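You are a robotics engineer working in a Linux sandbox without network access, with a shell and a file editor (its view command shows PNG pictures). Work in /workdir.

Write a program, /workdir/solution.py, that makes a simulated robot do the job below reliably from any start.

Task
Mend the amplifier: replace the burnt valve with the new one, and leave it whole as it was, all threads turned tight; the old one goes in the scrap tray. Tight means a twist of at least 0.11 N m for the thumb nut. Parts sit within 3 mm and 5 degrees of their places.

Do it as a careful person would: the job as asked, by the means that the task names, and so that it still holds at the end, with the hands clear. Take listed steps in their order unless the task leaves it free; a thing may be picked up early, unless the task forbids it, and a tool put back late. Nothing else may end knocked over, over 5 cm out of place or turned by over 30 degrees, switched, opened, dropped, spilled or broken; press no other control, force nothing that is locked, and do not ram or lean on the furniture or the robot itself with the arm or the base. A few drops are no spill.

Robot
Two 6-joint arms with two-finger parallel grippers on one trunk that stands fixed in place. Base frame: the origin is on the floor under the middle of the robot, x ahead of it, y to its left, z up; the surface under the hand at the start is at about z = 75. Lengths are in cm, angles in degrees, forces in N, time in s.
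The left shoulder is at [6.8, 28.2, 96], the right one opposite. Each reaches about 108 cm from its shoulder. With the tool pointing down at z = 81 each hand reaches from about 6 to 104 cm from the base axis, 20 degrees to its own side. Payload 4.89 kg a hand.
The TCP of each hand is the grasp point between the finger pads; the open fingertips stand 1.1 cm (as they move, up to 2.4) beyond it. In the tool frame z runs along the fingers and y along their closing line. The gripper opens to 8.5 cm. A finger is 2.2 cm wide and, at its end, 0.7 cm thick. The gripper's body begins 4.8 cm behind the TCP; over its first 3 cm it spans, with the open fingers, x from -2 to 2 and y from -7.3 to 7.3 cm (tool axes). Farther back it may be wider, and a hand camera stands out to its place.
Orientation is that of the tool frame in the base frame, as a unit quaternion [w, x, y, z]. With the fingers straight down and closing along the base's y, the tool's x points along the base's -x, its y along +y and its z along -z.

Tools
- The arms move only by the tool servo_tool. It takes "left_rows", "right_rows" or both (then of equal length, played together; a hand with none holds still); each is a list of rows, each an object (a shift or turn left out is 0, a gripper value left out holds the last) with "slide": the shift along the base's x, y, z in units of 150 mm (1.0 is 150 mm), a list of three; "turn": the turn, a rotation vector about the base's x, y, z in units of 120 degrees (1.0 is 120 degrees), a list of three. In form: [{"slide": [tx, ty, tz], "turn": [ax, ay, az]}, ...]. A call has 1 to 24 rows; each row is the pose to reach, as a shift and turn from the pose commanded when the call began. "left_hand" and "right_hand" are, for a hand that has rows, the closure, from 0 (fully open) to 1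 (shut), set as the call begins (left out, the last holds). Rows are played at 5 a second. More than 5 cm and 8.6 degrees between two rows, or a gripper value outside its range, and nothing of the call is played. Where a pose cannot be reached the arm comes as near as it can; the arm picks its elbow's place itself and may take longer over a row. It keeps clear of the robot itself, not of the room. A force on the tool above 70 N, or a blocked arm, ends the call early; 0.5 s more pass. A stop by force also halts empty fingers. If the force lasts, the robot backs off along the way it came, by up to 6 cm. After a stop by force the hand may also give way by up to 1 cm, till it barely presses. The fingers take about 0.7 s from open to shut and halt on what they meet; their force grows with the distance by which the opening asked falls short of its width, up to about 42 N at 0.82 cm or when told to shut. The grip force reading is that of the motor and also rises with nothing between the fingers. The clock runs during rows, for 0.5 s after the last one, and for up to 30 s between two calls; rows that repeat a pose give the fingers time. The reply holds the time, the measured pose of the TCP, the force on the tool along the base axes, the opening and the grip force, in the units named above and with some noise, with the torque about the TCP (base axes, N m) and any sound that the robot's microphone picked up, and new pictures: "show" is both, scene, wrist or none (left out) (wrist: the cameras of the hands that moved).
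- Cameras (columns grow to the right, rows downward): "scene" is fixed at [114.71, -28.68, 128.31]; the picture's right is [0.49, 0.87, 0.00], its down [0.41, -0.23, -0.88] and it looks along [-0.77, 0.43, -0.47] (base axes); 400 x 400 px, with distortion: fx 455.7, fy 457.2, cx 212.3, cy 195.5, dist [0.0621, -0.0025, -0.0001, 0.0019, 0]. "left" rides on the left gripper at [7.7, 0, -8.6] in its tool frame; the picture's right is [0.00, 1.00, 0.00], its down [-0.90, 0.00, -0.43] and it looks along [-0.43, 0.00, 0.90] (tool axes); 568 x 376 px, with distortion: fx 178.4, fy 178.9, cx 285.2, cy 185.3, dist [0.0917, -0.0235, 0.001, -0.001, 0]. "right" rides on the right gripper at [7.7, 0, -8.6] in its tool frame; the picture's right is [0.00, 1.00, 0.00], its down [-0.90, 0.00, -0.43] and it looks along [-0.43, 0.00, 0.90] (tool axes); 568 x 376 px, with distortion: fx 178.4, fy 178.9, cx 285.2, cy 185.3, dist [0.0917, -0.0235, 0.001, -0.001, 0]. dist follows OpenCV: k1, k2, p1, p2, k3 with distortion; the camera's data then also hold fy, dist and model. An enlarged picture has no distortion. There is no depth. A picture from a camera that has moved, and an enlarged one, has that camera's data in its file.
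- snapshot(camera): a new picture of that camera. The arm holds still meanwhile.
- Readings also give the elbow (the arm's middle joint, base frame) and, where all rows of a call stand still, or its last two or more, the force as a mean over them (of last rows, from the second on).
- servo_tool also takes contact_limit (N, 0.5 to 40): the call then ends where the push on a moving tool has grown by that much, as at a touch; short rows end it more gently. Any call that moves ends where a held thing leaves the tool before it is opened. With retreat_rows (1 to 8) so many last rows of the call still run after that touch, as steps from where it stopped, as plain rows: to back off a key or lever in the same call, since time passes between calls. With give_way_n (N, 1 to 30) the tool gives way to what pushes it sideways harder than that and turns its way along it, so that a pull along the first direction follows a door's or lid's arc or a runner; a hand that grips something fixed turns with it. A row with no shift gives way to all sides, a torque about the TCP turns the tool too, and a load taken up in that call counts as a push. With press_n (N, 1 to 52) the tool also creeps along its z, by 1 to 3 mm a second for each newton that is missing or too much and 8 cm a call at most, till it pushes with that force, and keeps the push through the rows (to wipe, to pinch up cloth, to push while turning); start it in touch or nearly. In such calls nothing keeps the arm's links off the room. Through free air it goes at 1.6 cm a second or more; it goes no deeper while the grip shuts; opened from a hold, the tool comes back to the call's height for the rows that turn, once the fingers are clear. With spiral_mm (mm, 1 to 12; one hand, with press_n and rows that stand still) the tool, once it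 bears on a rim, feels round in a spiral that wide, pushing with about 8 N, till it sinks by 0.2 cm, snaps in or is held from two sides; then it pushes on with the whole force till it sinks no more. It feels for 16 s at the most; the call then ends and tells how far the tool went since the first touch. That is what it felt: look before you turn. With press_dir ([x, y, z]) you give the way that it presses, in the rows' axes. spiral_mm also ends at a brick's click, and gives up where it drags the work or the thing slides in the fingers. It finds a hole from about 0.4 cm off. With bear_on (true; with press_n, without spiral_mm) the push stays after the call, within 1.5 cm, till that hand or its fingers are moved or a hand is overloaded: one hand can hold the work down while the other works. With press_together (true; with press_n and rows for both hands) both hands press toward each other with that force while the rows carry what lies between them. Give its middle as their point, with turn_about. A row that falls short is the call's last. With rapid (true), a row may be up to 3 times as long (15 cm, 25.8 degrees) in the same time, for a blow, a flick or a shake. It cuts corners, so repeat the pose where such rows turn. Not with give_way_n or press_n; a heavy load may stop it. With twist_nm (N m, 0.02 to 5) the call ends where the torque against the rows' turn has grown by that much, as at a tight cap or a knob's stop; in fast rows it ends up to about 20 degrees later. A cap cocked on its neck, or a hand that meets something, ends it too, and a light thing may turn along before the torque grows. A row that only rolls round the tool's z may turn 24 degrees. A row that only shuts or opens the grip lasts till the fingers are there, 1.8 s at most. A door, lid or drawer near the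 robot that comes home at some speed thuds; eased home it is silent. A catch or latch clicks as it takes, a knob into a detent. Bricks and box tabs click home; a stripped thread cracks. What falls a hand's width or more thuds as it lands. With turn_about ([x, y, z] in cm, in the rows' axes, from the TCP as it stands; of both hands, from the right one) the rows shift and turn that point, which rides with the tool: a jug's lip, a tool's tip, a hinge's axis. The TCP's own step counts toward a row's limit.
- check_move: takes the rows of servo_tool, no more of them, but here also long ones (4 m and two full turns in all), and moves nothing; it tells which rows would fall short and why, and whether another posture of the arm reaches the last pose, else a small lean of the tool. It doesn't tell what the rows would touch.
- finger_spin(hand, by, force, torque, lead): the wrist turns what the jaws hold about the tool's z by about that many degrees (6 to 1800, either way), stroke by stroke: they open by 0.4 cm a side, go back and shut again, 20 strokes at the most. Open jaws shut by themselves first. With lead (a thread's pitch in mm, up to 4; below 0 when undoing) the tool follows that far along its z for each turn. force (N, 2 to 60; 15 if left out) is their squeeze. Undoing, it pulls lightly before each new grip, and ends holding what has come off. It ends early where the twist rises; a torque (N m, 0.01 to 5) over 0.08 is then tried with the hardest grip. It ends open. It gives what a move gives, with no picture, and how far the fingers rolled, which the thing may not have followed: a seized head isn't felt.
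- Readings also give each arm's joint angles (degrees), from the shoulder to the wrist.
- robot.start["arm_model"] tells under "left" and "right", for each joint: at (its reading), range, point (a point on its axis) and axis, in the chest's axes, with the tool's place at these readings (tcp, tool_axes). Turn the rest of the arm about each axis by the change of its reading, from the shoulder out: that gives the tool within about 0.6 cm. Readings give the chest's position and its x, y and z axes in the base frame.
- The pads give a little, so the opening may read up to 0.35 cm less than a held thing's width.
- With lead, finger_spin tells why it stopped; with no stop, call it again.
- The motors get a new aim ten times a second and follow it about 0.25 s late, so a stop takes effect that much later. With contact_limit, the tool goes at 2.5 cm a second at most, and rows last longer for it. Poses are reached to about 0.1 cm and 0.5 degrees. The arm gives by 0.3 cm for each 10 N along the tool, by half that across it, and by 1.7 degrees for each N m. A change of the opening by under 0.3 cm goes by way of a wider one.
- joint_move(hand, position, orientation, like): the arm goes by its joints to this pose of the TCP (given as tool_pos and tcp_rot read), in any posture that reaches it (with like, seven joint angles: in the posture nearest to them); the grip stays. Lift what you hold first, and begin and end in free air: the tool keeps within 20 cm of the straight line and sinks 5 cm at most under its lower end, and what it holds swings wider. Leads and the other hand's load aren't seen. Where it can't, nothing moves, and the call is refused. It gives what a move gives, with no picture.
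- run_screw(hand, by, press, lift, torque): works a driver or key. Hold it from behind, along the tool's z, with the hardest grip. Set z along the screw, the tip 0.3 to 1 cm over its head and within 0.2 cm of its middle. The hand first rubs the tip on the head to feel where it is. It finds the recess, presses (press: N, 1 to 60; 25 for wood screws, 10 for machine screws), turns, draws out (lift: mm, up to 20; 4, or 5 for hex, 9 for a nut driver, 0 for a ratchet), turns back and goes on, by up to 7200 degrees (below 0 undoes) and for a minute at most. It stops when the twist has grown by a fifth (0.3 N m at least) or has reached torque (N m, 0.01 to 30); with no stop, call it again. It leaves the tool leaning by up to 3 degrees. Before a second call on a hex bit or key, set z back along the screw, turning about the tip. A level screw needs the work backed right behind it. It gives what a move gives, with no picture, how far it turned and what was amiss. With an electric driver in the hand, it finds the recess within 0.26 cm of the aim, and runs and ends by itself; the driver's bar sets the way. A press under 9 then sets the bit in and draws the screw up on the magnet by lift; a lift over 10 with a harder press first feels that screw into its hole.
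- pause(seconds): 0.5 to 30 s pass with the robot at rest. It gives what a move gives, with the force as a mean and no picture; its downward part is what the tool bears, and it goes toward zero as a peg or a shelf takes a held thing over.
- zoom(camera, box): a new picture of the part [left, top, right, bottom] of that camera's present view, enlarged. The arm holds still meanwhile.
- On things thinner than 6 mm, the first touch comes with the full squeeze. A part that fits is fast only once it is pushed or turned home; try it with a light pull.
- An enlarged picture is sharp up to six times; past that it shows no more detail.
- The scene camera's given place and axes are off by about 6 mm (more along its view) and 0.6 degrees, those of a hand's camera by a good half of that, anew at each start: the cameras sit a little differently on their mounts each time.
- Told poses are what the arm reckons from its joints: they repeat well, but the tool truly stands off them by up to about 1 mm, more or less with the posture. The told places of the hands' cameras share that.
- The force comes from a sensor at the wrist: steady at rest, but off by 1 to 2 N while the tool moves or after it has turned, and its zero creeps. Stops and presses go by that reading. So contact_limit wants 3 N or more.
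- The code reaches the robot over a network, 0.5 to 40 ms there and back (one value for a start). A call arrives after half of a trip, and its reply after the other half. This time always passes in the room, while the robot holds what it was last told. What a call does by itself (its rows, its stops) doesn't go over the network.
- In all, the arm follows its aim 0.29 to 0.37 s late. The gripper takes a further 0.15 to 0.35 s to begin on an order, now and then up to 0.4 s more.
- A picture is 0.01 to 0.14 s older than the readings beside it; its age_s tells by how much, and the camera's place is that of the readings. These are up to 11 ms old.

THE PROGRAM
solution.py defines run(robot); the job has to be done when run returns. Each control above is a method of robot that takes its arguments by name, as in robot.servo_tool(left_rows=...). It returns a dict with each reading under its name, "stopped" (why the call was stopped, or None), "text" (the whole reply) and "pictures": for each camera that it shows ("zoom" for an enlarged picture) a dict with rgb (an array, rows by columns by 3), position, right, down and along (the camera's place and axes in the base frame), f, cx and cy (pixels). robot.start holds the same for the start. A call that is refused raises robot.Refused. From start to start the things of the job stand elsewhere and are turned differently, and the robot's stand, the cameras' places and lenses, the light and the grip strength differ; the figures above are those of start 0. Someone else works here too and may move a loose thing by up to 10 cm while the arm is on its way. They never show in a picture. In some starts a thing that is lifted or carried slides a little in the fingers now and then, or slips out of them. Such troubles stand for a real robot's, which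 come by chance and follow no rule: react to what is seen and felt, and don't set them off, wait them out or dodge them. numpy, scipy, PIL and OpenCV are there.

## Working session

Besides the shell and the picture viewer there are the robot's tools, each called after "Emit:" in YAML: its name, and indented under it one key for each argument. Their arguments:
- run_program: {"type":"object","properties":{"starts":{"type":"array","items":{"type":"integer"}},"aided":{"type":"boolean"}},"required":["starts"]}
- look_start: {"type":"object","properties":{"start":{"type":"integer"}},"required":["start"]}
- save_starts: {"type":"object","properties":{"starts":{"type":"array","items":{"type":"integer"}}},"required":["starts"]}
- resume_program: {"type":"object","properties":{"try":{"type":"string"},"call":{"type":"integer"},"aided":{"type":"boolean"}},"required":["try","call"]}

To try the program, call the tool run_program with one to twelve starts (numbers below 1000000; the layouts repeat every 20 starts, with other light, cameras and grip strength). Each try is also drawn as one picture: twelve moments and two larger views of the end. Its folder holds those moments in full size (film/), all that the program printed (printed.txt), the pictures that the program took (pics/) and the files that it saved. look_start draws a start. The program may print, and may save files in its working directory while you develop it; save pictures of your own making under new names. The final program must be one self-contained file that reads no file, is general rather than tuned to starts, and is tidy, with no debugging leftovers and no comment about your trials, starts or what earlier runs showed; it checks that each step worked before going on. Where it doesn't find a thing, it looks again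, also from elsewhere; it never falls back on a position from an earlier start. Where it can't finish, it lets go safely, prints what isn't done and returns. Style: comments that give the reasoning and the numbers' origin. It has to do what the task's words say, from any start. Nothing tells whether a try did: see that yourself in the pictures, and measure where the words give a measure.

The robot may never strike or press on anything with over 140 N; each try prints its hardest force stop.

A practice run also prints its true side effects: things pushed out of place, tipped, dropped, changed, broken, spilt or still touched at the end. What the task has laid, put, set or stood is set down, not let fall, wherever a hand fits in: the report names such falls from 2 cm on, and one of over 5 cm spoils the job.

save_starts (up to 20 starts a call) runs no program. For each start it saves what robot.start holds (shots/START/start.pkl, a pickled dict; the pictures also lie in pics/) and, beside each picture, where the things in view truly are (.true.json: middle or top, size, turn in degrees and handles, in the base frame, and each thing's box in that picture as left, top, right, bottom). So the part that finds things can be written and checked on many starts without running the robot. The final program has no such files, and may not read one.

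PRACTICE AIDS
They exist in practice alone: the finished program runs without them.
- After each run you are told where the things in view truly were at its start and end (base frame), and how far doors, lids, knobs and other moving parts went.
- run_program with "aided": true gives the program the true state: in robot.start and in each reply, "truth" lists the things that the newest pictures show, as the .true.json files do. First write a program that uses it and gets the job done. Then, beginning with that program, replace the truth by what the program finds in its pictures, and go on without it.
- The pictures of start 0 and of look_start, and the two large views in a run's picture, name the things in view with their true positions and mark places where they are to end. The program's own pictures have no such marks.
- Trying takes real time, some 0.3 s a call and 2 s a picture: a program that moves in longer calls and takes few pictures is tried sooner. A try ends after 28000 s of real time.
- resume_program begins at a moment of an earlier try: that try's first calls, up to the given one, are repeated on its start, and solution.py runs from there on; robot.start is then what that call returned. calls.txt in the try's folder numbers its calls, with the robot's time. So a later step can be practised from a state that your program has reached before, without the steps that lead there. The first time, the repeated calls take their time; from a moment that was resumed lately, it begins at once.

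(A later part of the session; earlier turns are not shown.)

```bash
cd /workdir; ls; wc -l src/*.py; cat mk.sh; cat src/a_geom.py src/b_shapes.py src/c_things.py
```

```text
dev
mk.sh
pics
runs
shots
solution.py
src
start0
view
   90 src/a_geom.py
   71 src/b_shapes.py
   99 src/c_things.py
  251 src/d_vision.py
  188 src/e_arm.py
  301 src/f_stock.py
  460 src/g_job.py
 1460 total
#!/bin/sh
# mk.sh: with tracing (and an experiment file, if given); mk.sh final: the program alone
cd /workdir
if [ "$1" = final ]; then cat src/*.py > solution.py; else cat src/*.py dev/trace.py $1 > solution.py; fi
python -c "import solution" && wc -l solution.py
import contextlib
import itertools
import math

import cv2
import numpy as np
from scipy.ndimage import maximum_filter
from scipy.optimize import least_squares
from scipy.spatial import cKDTree
from scipy.spatial.transform import Rotation

X, Y, Z = np.eye(3)


def unit(v):
    return v / np.maximum(np.linalg.norm(v, axis=-1, keepdims=True), 1e-9)


def wrap(degrees):
    return (degrees + 180) % 360 - 180


def turn(degrees):
    """Rotation matrix of a rotation vector in degrees."""
    return Rotation.from_rotvec(np.array(degrees, float), degrees=True).as_matrix()


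def angle(a, b):
    return math.degrees(math.acos(np.clip(unit(a) @ unit(b), -1, 1)))


def heading(v):
    return math.degrees(math.atan2(v[1], v[0]))


def level(v, z=0.0):
    return np.array([v[0], v[1], z])


def ring(radius, count):
    return [turn(360 * k / count * Z) @ (radius * X) for k in range(count)]


def span(a, b):
    """Horizontal distance."""
    return math.hypot(a[0] - b[0], a[1] - b[1])


class Pose:
    def __init__(self, t=(0, 0, 0), R=np.eye(3)):
        self.t, self.R = np.array(t, float), R

    def __call__(self, points):
        return np.asarray(points, float) @ self.R.T + self.t

    def __matmul__(self, other):
        return Pose(self(other.t), self.R @ other.R)

    def __add__(self, shift):
        return Pose(self.t + shift, self.R)

    def __sub__(self, shift):
        return Pose(self.t - shift, self.R)

    def at_height(self, z):
        return Pose(level(self.t, z), self.R)

    def inverse(self):
        return Pose(-self.R.T @ self.t, self.R.T)

    def nudged(self, q):
        """Shifted by q[:3] and turned about its own origin by q[3:], in the outer axes."""
        return Pose(self.t + q[:3], turn(q[3:]) @ self.R)

    def way_to(self, other):
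        return np.r_[other.t - self.t, Rotation.from_matrix(other.R @ self.R.T).as_rotvec(degrees=True)]

    @property
    def yaw(self):
        return heading(self.R[:, 0])

    @property
    def tilt(self):
        return angle(self.R[:, 2], Z)


def fallen(pose):
    """Neither upright nor on its head."""
    return 10 < pose.tilt < 170

# ---------------------------------------------------------------- shapes

class Shape:
    """Points on the edges of a faceted body: place, direction, the normals of the two faces
    that meet there, and whether the edge shows even when both faces do (a crease)."""

    def __init__(self, *pieces):
        rows = np.vstack(pieces)
        self.place, self.run, self.face_a, self.face_b = np.split(rows[:, :12], 4, axis=1)
        self.crease = rows[:, 12] > 0

    def contour(self, eye):
        """The points that show as edges from eye, and the normals of their planes of sight."""
        sight = eye - self.place
        a, b = (sight * self.face_a).sum(1) > 0, (sight * self.face_b).sum(1) > 0
        shows = (a != b) | (self.crease & a & b)
        normal = unit(np.cross(self.run[shows], sight[shows]))
        return self.place[shows], normal


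def edge(start, end, face_a, face_b, gap, crease=False):
    start, end = np.array(start, float), np.array(end, float)
    n = max(1, round(np.linalg.norm(end - start) / gap))
    places = start + np.outer((np.arange(n) + 0.5) / n, end - start)
    return np.c_[places, np.tile(np.r_[unit(end - start), face_a, face_b, crease], (n, 1))]


def rim(half_x, half_y, z, face, gap, at=(0, 0), hollow=False):
    """The four edges round a level rectangular face, or round a hole in it."""
    centre, rows = np.r_[at, z], []
    for out, along in ((half_x * X, half_y * Y), (half_y * Y, half_x * X)):
        for side in (out, -out):
            wall = unit(-side if hollow else side)
            rows.append(edge(centre + side - along, centre + side + along, face, wall, gap, crease=hollow))
    return np.vstack(rows)


def lathe(profile, creases=(), gap=0.2, facets=40):
    """A turned body. The profile lists (radius, height) with the material on its left."""
    profile = np.array(profile, float)
    slope = unit(np.diff(profile, axis=0))
    normal = np.c_[slope[:, 1], -slope[:, 0]]
    half = math.pi / facets

    def place(rz, a):
        return np.array([rz[0] * math.cos(a), rz[0] * math.sin(a), rz[1]])

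    rows = []
    for k, a in enumerate(np.arange(facets) * 2 * half):
        for i in range(1, len(profile) - 1):
            if k % max(1, round(gap / (2 * half * profile[i, 0]))) == 0:
                rows.append(np.r_[place(profile[i], a), place((1, 0), a + math.pi / 2),
                                  place(normal[i - 1], a), place(normal[i], a), i in creases])
        for i in np.flatnonzero(abs(normal[:, 0]) > 0.3):
            rows.append(edge(place(profile[i], a), place(profile[i + 1], a),
                             place(normal[i], a - half), place(normal[i], a + half), gap))
    return np.vstack(rows)


def shifted(rows, by):
    return rows + np.r_[by, np.zeros(10)]


def block(low, high, gap):
    (x0, y0, z0), (x1, y1, z1) = low, high
    at, half = ((x0 + x1) / 2, (y0 + y1) / 2), ((x1 - x0) / 2, (y1 - y0) / 2)
    uprights = [edge((x, y, z0), (x, y, z1), a * X, b * Y, gap)
                for x, a in ((x0, -1), (x1, 1)) for y, b in ((y0, -1), (y1, 1))]
    return np.vstack([rim(*half, z0, -Z, gap, at), rim(*half, z1, Z, gap, at), *uprights])


# ---------------------------------------------------------------- the things of the job
# Sizes were measured by fitting these shapes to enlarged pictures. Each thing's origin is the
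# middle of its foot. The amplifier's lies on the bench under the socket, x to the back.

STUD_AT = 8.5 * Y
HOLE = lathe([(0.6, 1.5), (0.32, 1.5), (0.32, 1.2)], creases=[1], gap=0.12)
PLATE = np.vstack([rim(2.2, 10, 1.5, Z, 0.35), shifted(HOLE, STUD_AT), shifted(HOLE, -STUD_AT),
                   *(edge((x, -10, 0), (x, 10, 0), np.sign(x) * X, -Z, 0.35) for x in (-2.2, 2.2)),
                   *(rim(1.4, 0.2, 1.5, Z, 0.6, (0, 1.2 * k), hollow=True) for k in range(-5, 6))])
KNOB = lathe([(0, 0), (1.07, 0), (1.07, 1.48), (0, 1.48)], creases=[2], gap=0.17)
GUARD = Shape(PLATE)
NUT = Shape(KNOB)
GUARD_AND_NUTS = Shape(PLATE, shifted(KNOB, 1.5 * Z + STUD_AT), shifted(KNOB, 1.5 * Z - STUD_AT))
NUT_HOLE = Shape(lathe([(0.33, 0.2), (0.33, 0), (0.6, 0)], creases=[1], gap=0.05))
CAN = Shape(lathe([(0, 0), (1.44, 0), (1.44, 6.8), (1.3, 7.02), (0.51, 7.02), (0.51, 6.8)],
                  creases=[3, 4], gap=0.25))
CAN_HOLE = Shape(lathe([(0.8, 7.02), (0.51, 7.02), (0.51, 6.8)], creases=[1], gap=0.05))
GLASS = lathe([(0, 0.6), (0.85, 0.6), (1.04, 0.78), (1.04, 4.47), (0.92, 4.9), (0.62, 5.2), (0.2, 5.33),
               (0, 5.33)], creases=[3])
BURNT = Shape(GLASS)
# Clear glass also shows a mica disc and the pins. These face downward, since from above the head hides them.
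VALVE = Shape(GLASS, lathe([(0, 1.75), (0.93, 1.75), (0.93, 1.8)]),
              *(edge(0.55 * out, 0.55 * out + 1.7 * Z, out - Z, out - Z, 0.2, crease=True) for out in ring(1, 12)))
STUD_END = [(0.25, 13.68), (0.16, 13.89), (0, 13.89)]
STUD = Shape(lathe([(0.25, 13.1), *STUD_END], gap=0.05))
POST = Shape(lathe([(0.5, 9), (0.5, 12.7), (0.25, 12.7), *STUD_END], creases=[1], gap=0.1))
TRAY = Shape(rim(5.5, 4.25, 2.8, Z, 0.4), rim(5.2, 3.95, 2.8, Z, 0.4, hollow=True), rim(5.4, 4.15, 0, -Z, 0.4))
# Chassis and transformers, then power valves, posts and socket, as (lowest corner, highest corner).
CHASSIS = [((-3.23, -9.97, 0.2), (9.26, 9.97, 4.15)), ((4.96, 1.37, 4.15), (8.71, 7.64, 8.3)),
           ((4.96, -7.64, 4.15), (8.71, -1.37, 8.3))]
UPRIGHTS = [((-r, y - r, 4.15), (r, y + r, top)) for y, r, top in
            ((4.4, 1.2, 11.8), (-4.4, 1.2, 11.8), (8.5, 0.5, 13.9), (-8.5, 0.5, 13.9), (0, 1.2, 4.8))]
TRAY_BOXES = [((-5.5, -4.25, 0), (5.5, 4.25, 0.4)),
              *(((x, -4.25, 0), (x + 0.3, 4.25, 2.8)) for x in (-5.5, 5.2)),
              *(((-5.5, y, 0), (5.5, y + 0.3, 2.8)) for y in (-4.25, 3.95))]
AMPLIFIER = Shape(*(block(low, high, 0.4) for low, high in CHASSIS))

BENCH = 75.0   # as the task tells it; the guard's height then gives it exactly
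# Tints as lowest hue, highest hue and least saturation. Guard, nuts and tray show hues of about
# 95, 37 and 7 degrees; the mat, at 25, is told from the last two by its saturation of under 0.5.
GREEN, YELLOW, RED = (65, 160, 0.2), (28, 65, 0.5), (-20, 17, 0.55)


class Thing:
    """size: half width, half length and height. sure: the agreement that proves it there.
    hold: the height of the point that is gripped, and how far that point lies beyond the TCP.
    home: where it belongs, in the amplifier's frame. mark: a hole that tells one end from the other."""

    def __init__(self, name, shape, size, sure, tint=None, hold=None, home=None, mark=None, boxes=None):
        self.name, self.shape, self.sure, self.tint, self.hold, self.mark = name, shape, sure, tint, hold, mark
        self.radius, self.half_length, self.height = size
        self.boxes = np.array(boxes or [((-size[0], -size[1], 0), size)], float)
        ticks = [[np.linspace(low, high, math.ceil(high - low) + 1) for low, high in box.T] for box in self.boxes]
        self.points = np.array([point for box in ticks for point in itertools.product(*box)])
        self.extent = math.hypot(max(size[:2]), self.height / 2)
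        self.swing = math.degrees(0.15 / self.extent)    # a turn that moves its ends by 0.15 cm
        self.round = self.radius == self.half_length
        self.home = home and Pose(home)
        self.pose = None
        self.fitted = False      # it sits at its home
        self.lost = False        # pose only tells where it was last

    def middle(self, pose=None):
        return (pose or self.pose)(self.height / 2 * Z)

    def upended(self, pose):
        return pose @ Pose(self.height * Z, turn(180 * Y))

    def gap(self, points):
        """Distance of the points from it."""
        inner = self.pose.inverse()(points)[:, None]
        outside = np.maximum(0, np.maximum(self.boxes[:, 0] - inner, inner - self.boxes[:, 1]))
        return np.linalg.norm(outside, axis=2).min(1)

    def top(self, points):
        """Height of its upper face over the points, 0 beside it."""
        inner = self.pose.inverse()(points)[:, None, :2]
        over = ((inner >= self.boxes[:, 0, :2]) & (inner <= self.boxes[:, 1, :2])).all(2)
        return (over * (self.boxes[:, 1, 2] + self.pose.t[2])).max(1)

    def depth(self, R):
        """How far its lowest point lies under its middle when it is turned by R."""
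        if self.round:
            return self.height / 2 * abs(R[2, 2]) + self.radius * math.hypot(R[2, 0], R[2, 1])
        return abs(R[2]) @ (self.radius, self.half_length, self.height / 2)

    def stances(self, tilts):
        """The ways in which it may rest with these tilts, near enough for a search."""
        if not self.round:
            # It looks the same from either end, and keeps the end that it had.
            yaws = np.arange(-90, 90, min(10, 50 / self.half_length))
            return [turn(((self.pose.yaw if self.pose else 0) + yaw) * Z) for yaw in yaws]
        return [turn(yaw * Z) @ turn(tilt * Y) for tilt in tilts for yaw in range(0, 360 if tilt else 1, 12)]

    def resting(self, R):
        """Its pose when, turned by R, it rests on a level surface with its middle over the origin."""
        return Pose(self.depth(R) * Z - self.height / 2 * R[:, 2], R)
```

```bash
cd /workdir; cat src/d_vision.py
```

```text
# ---------------------------------------------------------------- seeing

def camera_pose(picture):
    axes = np.column_stack([picture['right'], picture['down'], picture['along']])
    return Pose(picture['position'], Rotation.from_matrix(axes).as_matrix())


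class View:
    """A picture without distortion, and the camera's pose."""

    def __init__(self, picture, mount=None):
        self.rgb = np.ascontiguousarray(picture['rgb'])
        self.f, self.centre = picture['f'], np.array([picture['cx'], picture['cy']])
        self.told = camera_pose(picture)
        self.camera = self.told @ (mount or Pose())
        self.open = np.ones(self.rgb.shape[:2], np.uint8)
        # In logarithms an edge is as strong in the shade as in the light; the
        # added 25 grey levels keep the grain of dark places from counting.
        self.tone = np.log(self.rgb.astype(np.float32) + 25)
        self.smooth = cv2.GaussianBlur(self.rgb.astype(np.float32) / 100, (0, 0), 0.9)
        self.fields = {}

    def project(self, points, camera=None):
        camera = camera or self.camera
        p = (points - camera.t) @ camera.R
        return self.f * p[..., :2] / np.maximum(p[..., 2:], 0.5) + self.centre

    def scale(self, point):
        """Pixels to the centimetre there."""
        return self.f / max((point - self.camera.t) @ self.camera.R[:, 2], 0.5)

    def hide(self, points):
        cv2.fillConvexPoly(self.open, cv2.convexHull(np.round(self.project(points)).astype(np.int32)), 0)

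    def sample(self, image, uv, how=cv2.INTER_LINEAR):
        uv = np.asarray(uv, np.float32)
        return cv2.remap(image, uv[..., 0], uv[..., 1], how)

    def pick(self, image, points):
        """The image's values at the pixels of these points, 0 outside."""
        column, row = np.round(self.project(points)).astype(int).T
        inside = (column >= 0) & (column < image.shape[1]) & (row >= 0) & (row < image.shape[0])
        return (image[row * inside, column * inside].T * inside).T

    def shows(self, uv):
        """Which of these pixels lie in the picture and are not hidden by the hand."""
        return self.sample(self.open, np.reshape(uv, (-1, 1, 2)), cv2.INTER_NEAREST)[:, 0] > 0

    def contour(self, shape, pose):
        """The shape's edge points (in its own frame), their pixels and their normals in the picture."""
        points, normals = shape.contour(pose.inverse()(self.camera.t))
        return points, self.project(pose(points)), unit((normals @ pose.R.T @ self.camera.R)[:, :2])

    def field(self, blur):
        """Cosine and sine of twice the direction of the edge at each pixel, faded where it is faint.
        Spreading the directions, and not the picture, keeps thin lines such as a valve's pins."""
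        blur = round(max(blur, 1.0))
        if blur not in self.fields:
            if blur == 1:
                soft = cv2.GaussianBlur(self.tone, (0, 0), 1)
                gx, gy = (cv2.Sobel(soft, -1, *order) / 8 for order in ((1, 0), (0, 1)))
                xx, yy, xy = (gx * gx).sum(2), (gy * gy).sum(2), (gx * gy).sum(2)
                field = np.dstack([xx - yy, 2 * xy]) / (xx + yy + FAINT ** 2)[..., None]
            else:
                field = cv2.GaussianBlur(self.field(1), (0, 0), 0.8 * blur)
                field /= np.hypot(np.linalg.norm(field, axis=2, keepdims=True), 0.25)
            self.fields[blur] = field * self.open[..., None]
        return self.fields[blur]

    def agreement(self, shape, pose, shifts=np.zeros((1, 3)), slack=0.0):
        """For each shift of the pose, how well the picture's edges follow the shape's: about
        0 for chance and 1 at best. Edges may be off by slack (cm)."""
        points, _, normals = self.contour(shape, pose)
        twice = np.c_[normals[:, 0] ** 2 - normals[:, 1] ** 2, 2 * normals[:, 0] * normals[:, 1]]
        uv = self.project(pose(points) + shifts[:, None])
        found = self.sample(self.field(slack * self.scale(pose.t)), uv)
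        shown = self.sample(self.open, uv, cv2.INTER_NEAREST).sum(1)
        # A body of which little shows must not win with that little.
        return (found * twice).sum((1, 2)) / np.maximum(shown, 0.6 * len(points))

    def matches(self, shape, pose, reach):
        """For each edge point, the edge of the picture that lies within reach (pixels) across it."""
        points, uv, normals = self.contour(shape, pose)
        steps = np.arange(-reach - 1, reach + 1.01, 0.5)
        line = self.sample(self.smooth, uv[:, None] + steps[:, None] * normals[:, None])
        slope = np.linalg.norm(line[:, 2:] - line[:, :-2], axis=2)
        before, here, after = slope[:, :-2], slope[:, 1:-1], slope[:, 2:]
        steps = steps[2:-2]
        peaks = (here >= before) & (here > after) & (here > FAINT / 2)
        best = (peaks * np.sqrt(here) * (1 - 0.6 * (steps / reach) ** 2)).argmax(1)
        at = np.arange(len(points)), best
        bend = np.minimum(before[at] - 2 * here[at] + after[at], -1e-6)
        offset = steps[best] + np.clip(0.25 * (before[at] - after[at]) / bend, -0.25, 0.25)
        margin = (reach + 1) * normals
        good = peaks[at] & self.shows(uv + margin) & self.shows(uv - margin)
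        weight = here[at] / np.hypot(here[at], FAINT)
        return points[good], (uv + offset[:, None] * normals)[good], (normals * weight[:, None])[good]

    def tinted(self, tint, points):
        """The share of the picture within half a centimetre of each point that has this tint."""
        hue, saturation, _ = cv2.split(cv2.cvtColor(self.smooth, cv2.COLOR_RGB2HSV))
        alike = (wrap(hue) > tint[0]) & (wrap(hue) < tint[1]) & (saturation > tint[2])
        soft = cv2.GaussianBlur(np.float32(alike * self.open), (0, 0), min(0.5 * self.scale(points.mean(0)), 9))
        return self.pick(soft, points)

    def bare(self, tone):
        """Where the picture shows the bench, whose tone is given: its colour, no brighter, no edge."""
        off = cv2.GaussianBlur(self.tone, (0, 0), 1.5) - tone
        light = off.mean(2)
        colour = np.linalg.norm(off - light[..., None], axis=2)
        edges = np.linalg.norm(self.field(1), axis=2)
        alike = (colour < 0.13) & (light < 0.45) & (light > -0.8) & (edges < 0.85) & (self.open > 0)
        return cv2.erode(np.uint8(alike), np.ones((5, 5), np.uint8), borderValue=0)


FAINT = 0.04   # slope of the tone per pixel: twice that of the grain
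PIXEL = 0.7    # how far a matched edge may miss before it counts for less
HELD = 1e-3    # as a spread: this coordinate is not free


def solve(misses, start, spread):
    """Least squares in which wrong matches fade out; spread is the doubt about each unknown."""
    def scaled(q):
        m = misses(q * spread) / PIXEL
        return np.r_[np.sign(m) * np.sqrt(np.log1p(m * m)), q]
    return least_squares(scaled, start / spread, method='lm', x_scale=1.0, max_nfev=200).x * spread


def agreement_of(views, shape, pose, slack=0.0):
    return float(np.mean([view.agreement(shape, pose, slack=slack) for view in views]))


def fit(views, shape, guess, spread, frame=Pose(), reaches=(5, 3, 2)):
    """The pose near guess that lays the shape's edges on those of the pictures, and the agreement.
    Guess, result and spread (3 shifts, 3 turns) are in the given frame."""
    spread, q = np.array(spread, float), np.zeros(6)
    for reach in reaches:
        pairs = [(view, *view.matches(shape, frame @ guess.nudged(q), reach)) for view in views]

        def misses(q):
            pose = frame @ guess.nudged(q)
            return np.concatenate([((view.project(pose(p)) - uv) * n).sum(1) for view, p, uv, n in pairs])
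        q = solve(misses, q, spread)
    pose = guess.nudged(q)
    return pose, agreement_of(views, shape, frame @ pose)


def lattice(radius, step, axes=(X, Y)):
    ticks = np.arange(-round(radius / step), round(radius / step) + 1) * step
    shifts = np.array(list(itertools.product(ticks, repeat=len(axes)))) @ np.array(axes)
    return shifts[np.linalg.norm(shifts, axis=1) <= radius + 1e-6]


def search(views, shape, poses, shifts, step):
    """The best of the given poses, each tried at each of the shifts, which lie step apart."""
    scores = np.array([np.mean([view.agreement(shape, pose, shifts, 0.6 * step) for view in views], axis=0)
                       for pose in poses])
    which, where = np.unravel_index(scores.argmax(), scores.shape)
    return poses[which] + shifts[where]


def turned(thing, pose, axes, most):
    """The pose turned about the thing's middle by up to so many degrees, in small steps."""
    middle = thing.middle(pose)
    return [Pose(middle, turn(way)) @ (pose - middle) for way in lattice(most, thing.swing, axes)]


def fit_mount(views, guard, guess):
    """The camera's error on its mount and the level guard's pose that best explain all the views."""
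    pairs, shape = [], guard.shape
    for view in views:
        # The slots repeat every 1.2 cm; the nuts keep the search from locking on to the wrong ones.
        pose = search([view], GUARD_AND_NUTS, turned(guard, guess, [Z], 4), lattice(3.6, 0.15), 0.15)
        pose, _ = fit([view], shape, pose, (0.3, 0.3, 0.4, 0.5, 0.5, 1), reaches=(7, 5, 3, 2))
        pairs.append((view, *view.matches(shape, pose, 2)))

    def misses(q):
        mount, pose = Pose().nudged(q[:6]), guess.nudged(q[6:])
        return np.concatenate([((view.project(pose(p), view.told @ mount) - uv) * n).sum(1)
                               for view, p, uv, n in pairs])

    # The task gives the mount's error as about 0.35 cm and 0.35 degrees.
    spread = np.array([0.4, 0.4, 0.4, 0.4, 0.4, 0.4, 1, 1, 1, HELD, HELD, 3])
    q = least_squares(lambda q: np.r_[misses(q), q / spread], np.zeros(12)).x
    for _ in range(3):
        q = solve(misses, q, spread)
        mount, pose = Pose().nudged(q[:6]), guess.nudged(q[6:])
        for view in views:
            view.camera = view.told @ mount
        pairs = [(view, *view.matches(shape, pose, 2)) for view in views]
    return mount, pose


def scan(views, thing, places, tilts, step, keep=3):
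    """The likeliest poses of the thing, resting on one of the places with one of the tilts."""
    stances = thing.stances(tilts)
    if thing.tint and len(places):
        middles = places + thing.height / 2 * Z
        places = places[np.max([view.tinted(thing.tint, middles) for view in views], axis=0) > 0.3]
    # The outline changes with the line of sight, so it is worked out anew for each tile of 6 cm.
    tiles = np.round(places[:, 0] / 6) * 1000 + np.round(places[:, 1] / 6)
    found = []
    for tile in np.unique(tiles):
        spots = places[tiles == tile]
        centre = spots.mean(0)
        near = [view for view in views if view.pick(view.open, spots).any()]
        best = (0, None)
        for stance in stances if near else ():
            pose = thing.resting(stance) + centre
            scores = [view.agreement(thing.shape, pose, spots - centre, 0.6 * step) for view in near]
            scores = np.sort(scores, axis=0)[-3:].sum(0) / 3
            if scores.max() > best[0]:
                best = scores.max(), pose + (spots[scores.argmax()] - centre)
        found.append(best)
    return [pose for score, pose in sorted(found, key=lambda pair: -pair[0])[:keep] if score > thing.sure / 3]


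def right_way(views, thing, pose):
    """The pose, or the one upended: the thing's mark has to show where it is due, and only there."""
    def evidence(way):
        mark = way(thing.mark.place.mean(0))
        due = [view for view in views if angle(mark - thing.middle(way), view.camera.t - mark) < 55]
        return sum(view.agreement(thing.mark, way, lattice(0.09, 0.03)).max() - 0.45 for view in due)
    return max((pose, thing.upended(pose)), key=evidence) if thing.mark else pose


def changed(views, earlier, points):
    """Which points lie near one that looks other than before in most of the pictures that show it."""
    votes = np.zeros(len(points))
    for now, then in zip(views, earlier):
        shown = now.pick(now.open, points) * then.pick(then.open, points) > 0
        new, old = (cv2.GaussianBlur(view.tone, (0, 0), 1) for view in (now, then))
        # The exposure adapts, and the hand comes back to its station only within two pixels.
        tone = now.pick(new, points)
        tone -= np.median((tone - then.pick(old, points))[shown], axis=0)
        low, high = (then.pick(bound(old, np.ones((5, 5))), points) for bound in (cv2.erode, cv2.dilate))
        votes += shown * np.where(np.maximum(low - tone, tone - high).max(1) > 3 * FAINT, 1, -1)
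    return cKDTree(points[votes > 0]).query(points)[0] < 1.2


def carve(views, places):
    """The points up to 7 cm over the places that no picture shows to be empty. A point is empty
    if the bare bench is seen through it. What lies beyond the bench's edge counts as taken."""
    points = np.concatenate([places + height * Z for height in (0.3, 1.5, 3, 5, 7)])
    taken = np.ones(len(points), bool)
    tones = np.concatenate([view.pick(view.tone, places)[view.pick(view.open, places) > 0] for view in views])
    for view in views:
        taken &= view.pick(view.bare(np.median(tones, axis=0)), points) == 0
    return points[np.cumprod(taken.reshape(5, -1), axis=0).ravel() > 0]
```

```bash
cd /workdir; cat src/e_arm.py src/f_stock.py
```

```text
# ---------------------------------------------------------------- an arm

class Setback(Exception):
    """Something went wrong that another try may put right."""


def hand_at(place, yaw=0.0, lean=0.0):
    """A hand that points down. At yaw 0 its camera is on the robot's side; lean lifts the camera."""
    return Pose(place, turn(yaw * Z) @ turn(lean * Y) @ np.diag([-1.0, 1.0, -1.0]))


def fingertip(opening):
    """How far the fingertips stand beyond the TCP: from 1.1 when open to 2.4 when nearly shut."""
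    return 2.4 - 1.3 * ((opening - 1) / 7.5) ** 2


def hand_parts(opening):
    """Pads, knuckles, links, body and camera, each as the corners of its far and its near face."""
    tip, pad = fingertip(opening), opening / 2

    def face(half_x, y0, y1, z, x=0.0):
        return [(x - half_x, y0, z), (x + half_x, y0, z), (x + half_x, y1, z), (x - half_x, y1, z)]

    finger = np.array([[face(1.1, pad, pad + 0.75, tip), face(1.1, pad, pad + 0.75, tip - 3.8)],
                       [face(0.9, pad + 0.5, pad + 1.2, tip - 2.2), face(1.6, pad, pad + 2.7, tip - 4.2)],
                       [face(1.9, pad, pad + 2.7, tip - 4.3), face(1.9, 1.0, 6.3 + opening / 8, -7.2)]])
    body = [face(4.5, -4.5, 4.5, -8), face(4.5, -4.5, 4.5, -26)]
    camera = [face(3.3, -3, 3, -7.2, 7.0), face(3.3, -3, 3, -12, 7.0)]
    return np.concatenate([finger, finger * (1, -1, 1), [body, camera]])


def hand_skin(opening):
    """Points on the edges and faces of those parts."""
    corners = hand_parts(opening)
    lines = np.linspace(corners[:, 0], corners[:, 1], 6)
    return np.linspace(lines, np.roll(lines, 1, axis=2), 4, endpoint=False).reshape(-1, 3)


class Arm:
    def __init__(self, robot, side):
        self.robot, self.side = robot, side
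        self.sign = 1 if side == 'left' else -1
        self.shoulder = np.add(robot.start['chest position'], robot.start['arm_model'][side]['point'][0])
        self.lens = robot.start['pictures'][side]
        self.heard = ''
        self.read(robot.start)
        self.aim = self.pose     # the pose that was last commanded
        self.camera = self.pose.inverse() @ camera_pose(self.lens)
        self.mount = None        # the true camera in the frame of the told one, once measured
        self.load = None         # the thing in the fingers
        self.held = None         # its pose in the tool frame

    def read(self, reply):
        w, x, y, z = reply[f'{self.side}_tcp_rot']
        self.pose = Pose(reply[f'{self.side}_tool_pos'], Rotation.from_quat([x, y, z, w]).as_matrix())
        self.opening = reply[f'{self.side}_width']
        self.stopped = reply['stopped'] or ''
        self.fell_short = 'out of reach' in reply['text']
        self.heard += reply['text'].partition('heard:')[2]

    def posture(self, pose):
        """The reach that the arm has to spare at this pose, and the angle of its last joint.
        By the arm's model the wrist lies 24.2 behind the TCP and 13.3 beside the arm's plane,
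        on a link of 10 from the forearm's end, which reaches 81.7 from the shoulder."""
        along = pose.R[:, 2]
        wrist = pose.t - 24.2 * along - self.shoulder
        plane = heading(wrist) + self.sign * math.degrees(math.asin(13.3 / math.hypot(*wrist[:2])))
        normal = turn(plane * Z) @ Y
        link = unit(np.cross(along, normal))
        spare = 81.7 - np.linalg.norm(wrist + self.sign * 13.3 * normal - 10 * link)
        return spare, math.degrees(math.atan2(-pose.R[:, 1] @ link, -pose.R[:, 0] @ link))

    def reaches(self, pose):
        spare, wrist = self.posture(pose)
        # With 61 to spare the forearm meets the upper arm; the last joint ends at 175.
        return 0.2 < spare < 57 and abs(wrist) < 168

    def within_reach(self, pose):
        """The pose drawn in toward the shoulder as far as need be, for a look from nearby."""
        while self.posture(pose)[0] < 0.5:
            pose = pose + 0.5 * unit(level(self.shoulder - pose.t))
        return pose

    def play(self, rows, opening=None, **options):
        """Rows are shifts and turns from the aim."""
        options[f'{self.side}_rows'] = [{'slide': (row[:3] / 15).tolist(), 'turn': (row[3:] / 120).tolist()}
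                                        for row in rows]
        if opening is not None:
            options[f'{self.side}_hand'] = 1 - opening / 8.5
        self.read(self.robot.servo_tool(**options))
        strays = self.stopped or self.fell_short or 'turn_about' in options or 'press_n' in options
        self.aim = self.pose if strays else self.aim.nudged(rows[-1])
        # The pads give by 0.35 at most, so a smaller opening means that the fingers are empty.
        if self.load and self.opening < 2 * self.load.radius - 0.5:
            thing = self.let_go()
            thing.lost = True
            raise Setback(f'the {thing.name} slipped out of the fingers')
        if self.stopped and 'asked' not in self.stopped and 'press_n' not in options:
            raise Setback(f'a move was stopped: {self.stopped}')

    def let_go(self):
        thing, self.load = self.load, None
        thing.pose = self.pose @ self.held
        return thing

    def jaws(self, opening):
        self.play([np.zeros(6)], opening)

    def move(self, goal, opening=None, within=0.2):
        """Through free air. The joints stick and may leave the hand 0.1 off; where that matters,
        what is missing is added. Easing makes the middle rows 1.5 times as long as the mean."""
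        for _ in range(4):
            way = self.aim.way_to(goal)
            count = math.ceil(max(np.linalg.norm(way[:3]) / 2.5, np.linalg.norm(way[3:]) / 5.5, 1))
            calls = math.ceil(count / 22)
            for _ in range(calls):
                self.play(np.outer(eased(math.ceil(count / calls)), way / calls), opening)
            if np.linalg.norm(self.pose.t - goal.t) < within:
                return
            self.aim = self.pose

    def roll(self, degrees, sink=0.0, pace=15.5, **options):
        """About the tool's own axis, counterclockwise seen from above; such rows may turn 24 degrees."""
        way = np.r_[-sink * Z, -degrees * self.aim.R[:, 2]]
        self.play(np.outer(eased(max(1, math.ceil(abs(degrees) / pace))), way), **options)

    def roll_for(self, goal):
        """The roll about the tool's axis that turns the hand as the goal has it. It goes the way round
        that does not take the last joint through its end stop."""
        _, _, z, w = Rotation.from_matrix(goal.R.T @ self.aim.R).as_quat()
        change = self.posture(goal)[1] - self.posture(self.pose)[1]
        return change + wrap(2 * math.degrees(math.atan2(z, w)) - change)

    def swing_to(self, goal, opening=None):
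        roll = self.roll_for(goal)
        if abs(roll) > 40:
            self.roll(roll)
        self.move(goal, opening)

    def press(self, force):
        """Pushes along the tool; should it bear on a rim, it feels round for the hole."""
        self.play(np.zeros((2, 6)), press_n=force, spiral_mm=4)

    def wipe(self, way, force):
        self.play(np.outer(eased(12), np.r_[way, 0, 0, 0]), press_n=force)

    def spin(self, **orders):
        self.read(self.robot.finger_spin(hand=self.side, **orders))
        self.aim = self.pose

    def feel(self, goal, force=4, pace=0.5):
        """Toward the goal until the push has grown by force. Tells whether it was stopped on the way."""
        start, way = self.aim, self.aim.way_to(goal)
        length = max(np.linalg.norm(way[:3]), 0.01)
        count = math.ceil(max(length / pace, np.linalg.norm(way[3:]) / 2))
        for left in range(count, 0, -24):
            self.play(np.outer(np.arange(1, min(left, 24) + 1) / count, way), contact_limit=force)
            if self.stopped:
                self.aim = start.nudged(way * np.clip((self.pose.t - start.t) @ way[:3] / length ** 2, 0, 1))
                return True
        return bool(np.linalg.norm(self.aim.t - goal.t) > 0.5)

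    def look(self, point, radius, past_load=True):
        """An enlarged picture of what lies within radius of the point, with the hand masked out."""
        lens, (rows, columns) = self.lens, self.lens['rgb'].shape[:2]
        seen = (self.pose @ self.camera).inverse()(point)
        depth = max(seen[2], 1.0)
        slope = seen[:2] / depth
        pixel = lens['f'] * slope * (1 + lens['dist'][0] * min(slope @ slope, 1)) + (lens['cx'], lens['cy'])
        size = np.array([columns, rows])
        half = size / 2 * np.clip(2 * lens['f'] * radius / depth / rows, 1 / 6, 1)
        pixel = np.clip(pixel, half, size - half)
        reply = self.robot.zoom(camera=self.side, box=np.r_[pixel - half, pixel + half].astype(int).tolist())
        view = View(reply['pictures']['zoom'], self.mount)
        self.pose = view.told @ self.camera.inverse()
        for part in hand_parts(self.opening)[:-2]:
            view.hide(self.pose(part.reshape(-1, 3)))
        if self.load and past_load:
            view.hide((self.pose @ self.held)(self.load.points))
        return view


def eased(count):
    """Shares of a way that begin and end slowly; the last is repeated twice so that the arm has settled."""
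    share = np.minimum(np.arange(1, count + 3) / count, 1)
    return share * share * (3 - 2 * share)


# ---------------------------------------------------------------- getting about and finding things

AREA = np.array([18, 50])    # half depth and half width of what the survey's pictures cover


class Failure(Exception):
    """The job cannot be finished."""


def cells(points):
    """Indices into a map with cells of half a centimetre; negative ones wrap round."""
    return np.round(2 * points[..., 0]).astype(int), np.round(2 * points[..., 1]).astype(int)


class Workplace:
    """What stands on the bench and where, and the arm that does the job."""

    def __init__(self, robot):
        self.arms = [Arm(robot, 'left'), Arm(robot, 'right')]
        self.arm = None
        self.bench = BENCH
        self.centre = None         # of the work area
        self.first_views = None    # of the work area, before anything was moved
        self.headroom = 1.5        # of a load over what it passes
        self.clutter = None        # points that are taken by things foreign to the job
        self.amplifier = Thing('amplifier', AMPLIFIER, (6.3, 10, 8.3), 0.4, boxes=CHASSIS + UPRIGHTS)
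        self.tray = Thing('scrap tray', TRAY, (5.5, 4.25, 2.8), 0.45, RED, boxes=TRAY_BOXES)
        self.guard = Thing('guard', GUARD, (2.2, 10, 1.5), 0.45, GREEN, (0.75, 1.65), (0, 0, 11.5))
        self.nuts = [Thing(f'{side} nut', NUT, (1.07, 1.07, 1.48), 0.52, YELLOW, (0.74, 1.86), (0, y, 13), NUT_HOLE)
                     for side, y in (('left', 8.5), ('right', -8.5))]
        self.can = Thing('can', CAN, (1.44, 1.44, 7.02), 0.55, None, (5.4, 1.6), (0, 0, 4.2), CAN_HOLE)
        self.burnt = Thing('burnt valve', BURNT, (1.04, 1.04, 5.33), 0.42, None, (3.5, 1.85), (0, 0, 4.3))
        self.valve = Thing('new valve', VALVE, (1.04, 1.04, 5.33), 0.42, None, (3.5, 1.85), (0, 0, 4.3))
        self.parts = [*self.nuts, self.guard, self.can, self.burnt, self.valve]
        for part in self.parts:
            part.fitted = part is not self.valve

    def standing(self, but=None):
        """The things whose places are known, the amplifier at least roughly."""
        loose = [thing for thing in (self.tray, *self.parts) if thing.pose and not thing.lost]
        return [thing for thing in (self.amplifier, *loose) if thing is not but and thing is not self.arm.load]

    def place_amplifier(self, pose):
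        self.amplifier.pose = pose
        for part in self.parts:
            if part.fitted:
                part.pose = pose @ part.home

    def at_home(self, part):
        """Whether the part stands at its home or is caught just over it."""
        return span(part.pose.t, self.amplifier.pose(part.home.t)) < 0.4 and not fallen(part.pose)

    # ---- getting about

    def clear_height(self):
        """The TCP's height at which fingers and load pass 1.5 over the thumb nuts."""
        arm = self.arm
        hang = np.linalg.norm(arm.held.t) if arm.load else 0
        return self.bench + 16 + max(2.5, hang)

    def rise(self):
        arm, height = self.arm, self.clear_height()
        if arm.aim.t[2] < height - 0.3:
            arm.move(arm.within_reach(arm.aim.at_height(height)))

    def travel(self, goal, opening=None):
        """Over everything to the place above the goal, or to the goal if that is higher."""
        self.rise()
        self.arm.swing_to(self.arm.within_reach(goal.at_height(max(goal.t[2], self.clear_height()))), opening)

    def retire(self, arm):
        """Up and back to the arm's own side, out of the other's way."""
        self.arm = arm
        self.travel(hand_at(level(arm.shoulder, self.bench + 35) + (34, -6 * arm.sign, 0)))

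    def relief(self):
        """A map of heights over the bench, widened by a cell. Clutter is known only in layers of 2 cm."""
        points = np.concatenate([self.clutter.data + 2 * Z, *(thing.pose(thing.points) for thing in self.standing())])
        heights = np.zeros((400, 400))
        np.maximum.at(heights, cells(points), points[:, 2] - self.bench)
        return maximum_filter(heights, 3, mode='wrap')

    def carry(self, goal):
        """Takes the load to a place above the goal, gently and low: should it slip, it is to fall little
        and on nothing. It goes out by one gate and in by another, each leg at a height of its own."""
        arm, start, relief = self.arm, self.arm.aim, self.relief()
        beside = maximum_filter(relief, 9, mode='wrap')
        body = np.concatenate([arm.held(arm.load.points), hand_skin(arm.opening)])
        # On the middle leg the hand first rolls on the spot and then moves.
        roll, shares = arm.roll_for(goal), np.r_[np.zeros(15), np.linspace(0, 1, 30)]
        turns = [Pose(R=start.R @ turn(-part * Z)) for part in np.linspace(0, roll, 15)]
        turns += [turns[-1].nudged(share * turns[-1].way_to(Pose(R=goal.R))) for share in shares[15:]]
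        turning = np.array([pose(body) for pose in turns])

        def leg(a, b, bodies):
            points = bodies + (level(a) + np.outer(shares, level(b - a)))[:, None]
            height = (relief[cells(points)] - points[..., 2]).max() + self.headroom
            under = 2 * beside[cells(points[:, :len(arm.load.points)])].max(1)
            # What is round rolls on in the line of the way, and the bench is narrow; so across it counts more.
            rolls = 2 * abs(b[0] - a[0]) * height * arm.load.round
            return height, span(a, b) * (height + under.mean()) + rolls, under[-1]

        def gates(end, bodies):
            shifts = [shift for radius in (7, 9, 12) for shift in ring(radius, 12)
                      if arm.reaches(end.at_height(self.clear_height()) + shift)]
            return [(end + shift, *leg(end.t, end.t + shift, bodies)) for shift in (np.zeros(3), *shifts)]

        ways = []
        for (a, out, harm_a, under_a), (b, into, harm_b, under_b) in itertools.product(
                gates(start, turning[0]), gates(goal, turning[-1])):
            across, harm, _ = leg(a.t, b.t, turning)
            heights = np.array([start.t[2] - self.bench, out, across, into, goal.t[2] - self.bench])
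            climbs = abs(np.diff(heights ** 2)).sum() / 2 + abs(np.diff(heights[1:4])) @ (under_a, under_b)
            ways.append((harm_a + harm + harm_b + climbs, a, b, heights[1:4]))
        _, a, b, heights = min(ways, key=lambda way: way[0])
        for end, height, rolled in zip((a, b, goal), self.bench + heights, (0, roll, 0)):
            self.glide(arm.aim.at_height(height))
            if abs(rolled) > 1:
                arm.roll(rolled)
            self.glide(end.at_height(height))

    def glide(self, goal):
        """Twice the force that reads as a touch, and less than half of what shifts the amplifier."""
        if abs(self.arm.aim.way_to(goal)).max() > 0.3 and self.arm.feel(goal, force=8, pace=2.5):
            self.headroom += 4
            self.amplifier.lost = True
            raise Setback('the hand met something on its way')

    # ---- looking

    def look_round(self, point, radius, height=0):
        """Pictures from three sides: the camera stands 7.7 off the hand's axis, so a roll takes it round."""
        arm, views = self.arm, []
        way = -1 if arm.posture(arm.pose)[1] > 0 else 1
        over = arm.within_reach(hand_at(level(point, max(self.bench + height, self.clear_height()))))
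        for yaw in (-115, 0, 115)[::way]:
            self.travel(hand_at(over.t, yaw - arm.posture(over)[1]))
            views.append(arm.look(point, radius))
        return views[::way]

    def calibrate(self, guess):
        """Measures how the camera sits on its mount, and with it the guard's pose, from pictures of the
        guard. Rolls tell the mount's shifts from its turns, leans its depth, and a step aside its roll."""
        arm, views, middle = self.arm, [], self.guard.middle(guess)
        for yaw, lean, step in ((-90, 0, 0), (0, 20, 0), (0, -20, 0), (0, 0, 12), (90, 0, 0)):
            hand = hand_at(middle, guess.yaw + yaw, lean)
            self.travel(Pose(hand((-3, step * arm.sign, -12)), hand.R))
            views.append(arm.look(middle, 11))
        mount, pose = fit_mount(views, self.guard, guess)
        for part in (self.guard, *self.nuts):
            if agreement_of(views, part.shape, pose @ self.guard.home.inverse() @ part.home) < 0.8 * part.sure:
                return None
        arm.mount = mount
        return pose

    def find_amplifier(self):
        """By its green guard, which is the easiest to tell. The first look goes to the middle of
        what both arms reach, the next ones to the places round it."""
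        for place in ((68, 8), (68, 38), (68, -22), (45, 20), (45, -10)):
            centre = level(place, self.bench + 11.5)
            views = self.look_round(centre, 22, 33)
            for guess in scan(views, self.guard, centre + lattice(26, 0.5), [0], 0.5):
                guard = self.calibrate(guess)
                if guard:
                    pose = guard @ self.guard.home.inverse()
                    self.bench = pose.t[2]
                    # The guard is alike at both ends; the chassis tells which way the amplifier faces.
                    self.place_amplifier(max((pose, pose @ Pose(R=turn(180 * Z))),
                                             key=lambda way: agreement_of(views, AMPLIFIER, way, 0.3)))
                    return True
        return False

    def take_stock(self):
        """Finds everything before anything is taken apart. The first arm that reaches both nuts does the job."""
        for arm, other in (self.arms, self.arms[::-1]):
            self.retire(other)
            self.retire(arm)
            if self.find_amplifier() and all(arm.reaches(hand_at(nut.pose.t + 6 * Z)) for nut in self.nuts):
                break
        else:
            raise Failure('no amplifier was found within reach')
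        # The work area has more room on that arm's side.
        self.centre = self.amplifier.pose.t + (1, 8 * arm.sign, 0)
        self.first_views = self.survey()
        for thing in (self.tray, self.valve):
            self.find(thing)
        places = self.work_area(0.5)
        foreign = np.min([thing.gap(places) for thing in self.standing()], axis=0) > 1.5
        self.clutter = cKDTree(carve(self.first_views, places[foreign]))

    def work_area(self, step, ahead=0):
        places = self.centre + lattice(AREA[1], step)
        return places[self.inside(places) > 0] + ahead * X

    def inside(self, points):
        """How far the points lie inside the work area."""
        return np.min(AREA - abs(points - self.centre)[:, :2], axis=1)

    def survey(self, ahead=0):
        """Pictures of the work area from three stations."""
        stations = [self.centre + (ahead, y * self.arm.sign, 0) for y in (-24, 0, 24)]
        return [view for station in stations for view in self.look_round(station, 18, 25)]

    def supports(self, thing, places):
        """The places raised to what a part could rest on there, and its home, to which it may have fallen back."""
        if not thing.home:
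            return places
        others = self.standing(but=thing)
        places[:, 2] = np.maximum(self.bench, np.max([other.top(places) for other in others], axis=0))
        for other in others:
            if other.round:
                places = places[other.gap(places) > 0.1]
        home = self.amplifier.pose(thing.home.t)
        return np.concatenate([places, *(home + lattice(thing.extent / 3, 0.2) + z * Z for z in (0, 0.4, 0.8, 1.2))])

    def leads(self, thing):
        """Guesses at the thing's pose: near the place where it was last, then wherever the work area has
        changed, then from other stations."""
        step = 0.3 if thing.round else 0.5
        if thing.pose:
            places = self.supports(thing, level(thing.middle(), self.bench) + lattice(thing.extent + 3, step))
            views = self.look_round(np.median(places, axis=0) + Z, 2 * thing.extent + 3)
            places = places[self.clutter.query(places)[0] > 0.5]
            yield from scan(views, thing, places, [0, 90], step)
            if thing.round:
                yield from scan(views, thing, places, range(15, 90, 15), step)
            views, places = self.survey(), self.supports(thing, self.work_area(step))
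            yield from scan(views, thing, places[changed(views, self.first_views, places + Z)], [0, 90], step, keep=6)
        else:
            yield from scan(self.first_views, thing, self.work_area(step), [0], step)
        for ahead in (14, -14):
            yield from scan(self.survey(ahead), thing, self.supports(thing, self.work_area(step, ahead)), [0, 90], step)

    def find(self, thing):
        thing.lost = True
        if not any(self.inspect(thing, guess) for guess in self.leads(thing)):
            raise Failure(f'the {thing.name} was not found')

    def inspect(self, thing, guess, doubt=1.0):
        """Measures the thing's pose from three sides, if it is near the guess."""
        views = self.look_round(thing.middle(guess), thing.extent + 2)
        if thing is self.amplifier and self.guard.fitted:
            for view in views:
                view.hide((guess @ self.guard.home)(self.guard.points))
        pose, spread = guess, (0.2, 0.2, 0.2, 3, 3, 3)
        for _ in range(2):
            poses = turned(thing, pose, pose.R.T[[0, 1 if thing.round else 2]], 3 * thing.swing)
            poses += [thing.upended(way) for way in poses if 45 < way.tilt < 135]
            if thing in self.nuts:      # so squat that a guess tells little of how it lies
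                poses += [Pose(thing.middle(pose), R) @ Pose(-thing.height / 2 * Z) for R in thing.stances([0, 90])]
            pose = search(views, thing.shape, poses, lattice(0.5, 0.1, (X, Y, Z)), 0.1)
            if not thing.round:
                # Long straight edges and the guard's slots also agree well when slid along themselves.
                pose = search(views, thing.shape, [pose], lattice(5, 0.1), 0.1)
        pose, _ = max((fit(views, thing.shape, start, spread) for start in (guess, pose)), key=lambda found: found[1])
        # A tilt too small to be told is taken for none.
        if pose.tilt < max(1.3 * thing.swing, 3):
            pose, spread = Pose(pose.t, turn(pose.yaw * Z)), (0.2, 0.2, 0.2, HELD, HELD, HELD if thing.round else 1)
        pose, agreement = fit(views, thing.shape, right_way(views, thing, pose), spread)
        # The two nuts look alike, and so do the two valves.
        twins = [other for other in self.standing(but=thing) if other.radius == thing.radius]
        if agreement < doubt * thing.sure or any(twin.gap(thing.middle(pose)[None]) == 0 for twin in twins):
            return False
        thing.pose, thing.lost = pose, False
        if thing is self.amplifier:
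            self.place_amplifier(Pose(level(pose.t, self.bench), turn(pose.yaw * Z)))
        return True

    def look_again(self, thing):
        if not self.inspect(thing, thing.pose):
            self.find(thing)

    def glance(self, thing):
        """One picture from where the hand is, to see that the thing is still there, and just where.
        The hand looks along a fallen part, and so can tell only how far it lies to the side."""
        views, was = [self.arm.look(thing.middle(), thing.extent + 1.5)], thing.pose
        axes = [unit(np.cross(Z, was.R[:, 2]))] if fallen(was) else (X, Y)
        pose = search(views, thing.shape, [was], lattice(1.4, 0.07, axes), 0.07)
        free = HELD if fallen(was) else 0.2
        pose, agreement = fit(views, thing.shape, pose, (free, free, HELD, HELD, HELD, HELD if thing.round else 2))
        if agreement < (0.4 if fallen(was) else 0.8) * thing.sure or thing.fitted and span(pose.t, was.t) > 0.5:
            thing.lost, self.amplifier.lost = True, thing.fitted
            raise Setback(f'the {thing.name} is not where it was')
        thing.pose = right_way(views, thing, pose)
        if thing.pose is not pose:
            raise Setback(f'the {thing.name} lies the other way round')

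    def sight(self, shape, feature, hand, aside):
        """How far a feature of the amplifier stands off its known place. Told poses are off by up to 0.1
        with the posture; a look with the hand turned as it will work cancels that. The hand steps aside
        so that neither it nor a load hides the feature."""
        point = self.amplifier.pose(feature)
        guess = Pose(level(point, self.bench), self.amplifier.pose.R)
        self.travel(Pose(guess.t - hand.R @ aside, hand.R))
        views = [self.arm.look(point, 3)]
        pose = search(views, shape, [guess], lattice(0.45, 0.03), 0.03)
        pose, agreement = fit(views, shape, pose, (0.1, 0.1, HELD, HELD, HELD, HELD), reaches=(3, 2))
        if agreement < 0.35:
            self.amplifier.lost = True
            raise Setback('the amplifier is not where it was')
        return pose.t - guess.t
```

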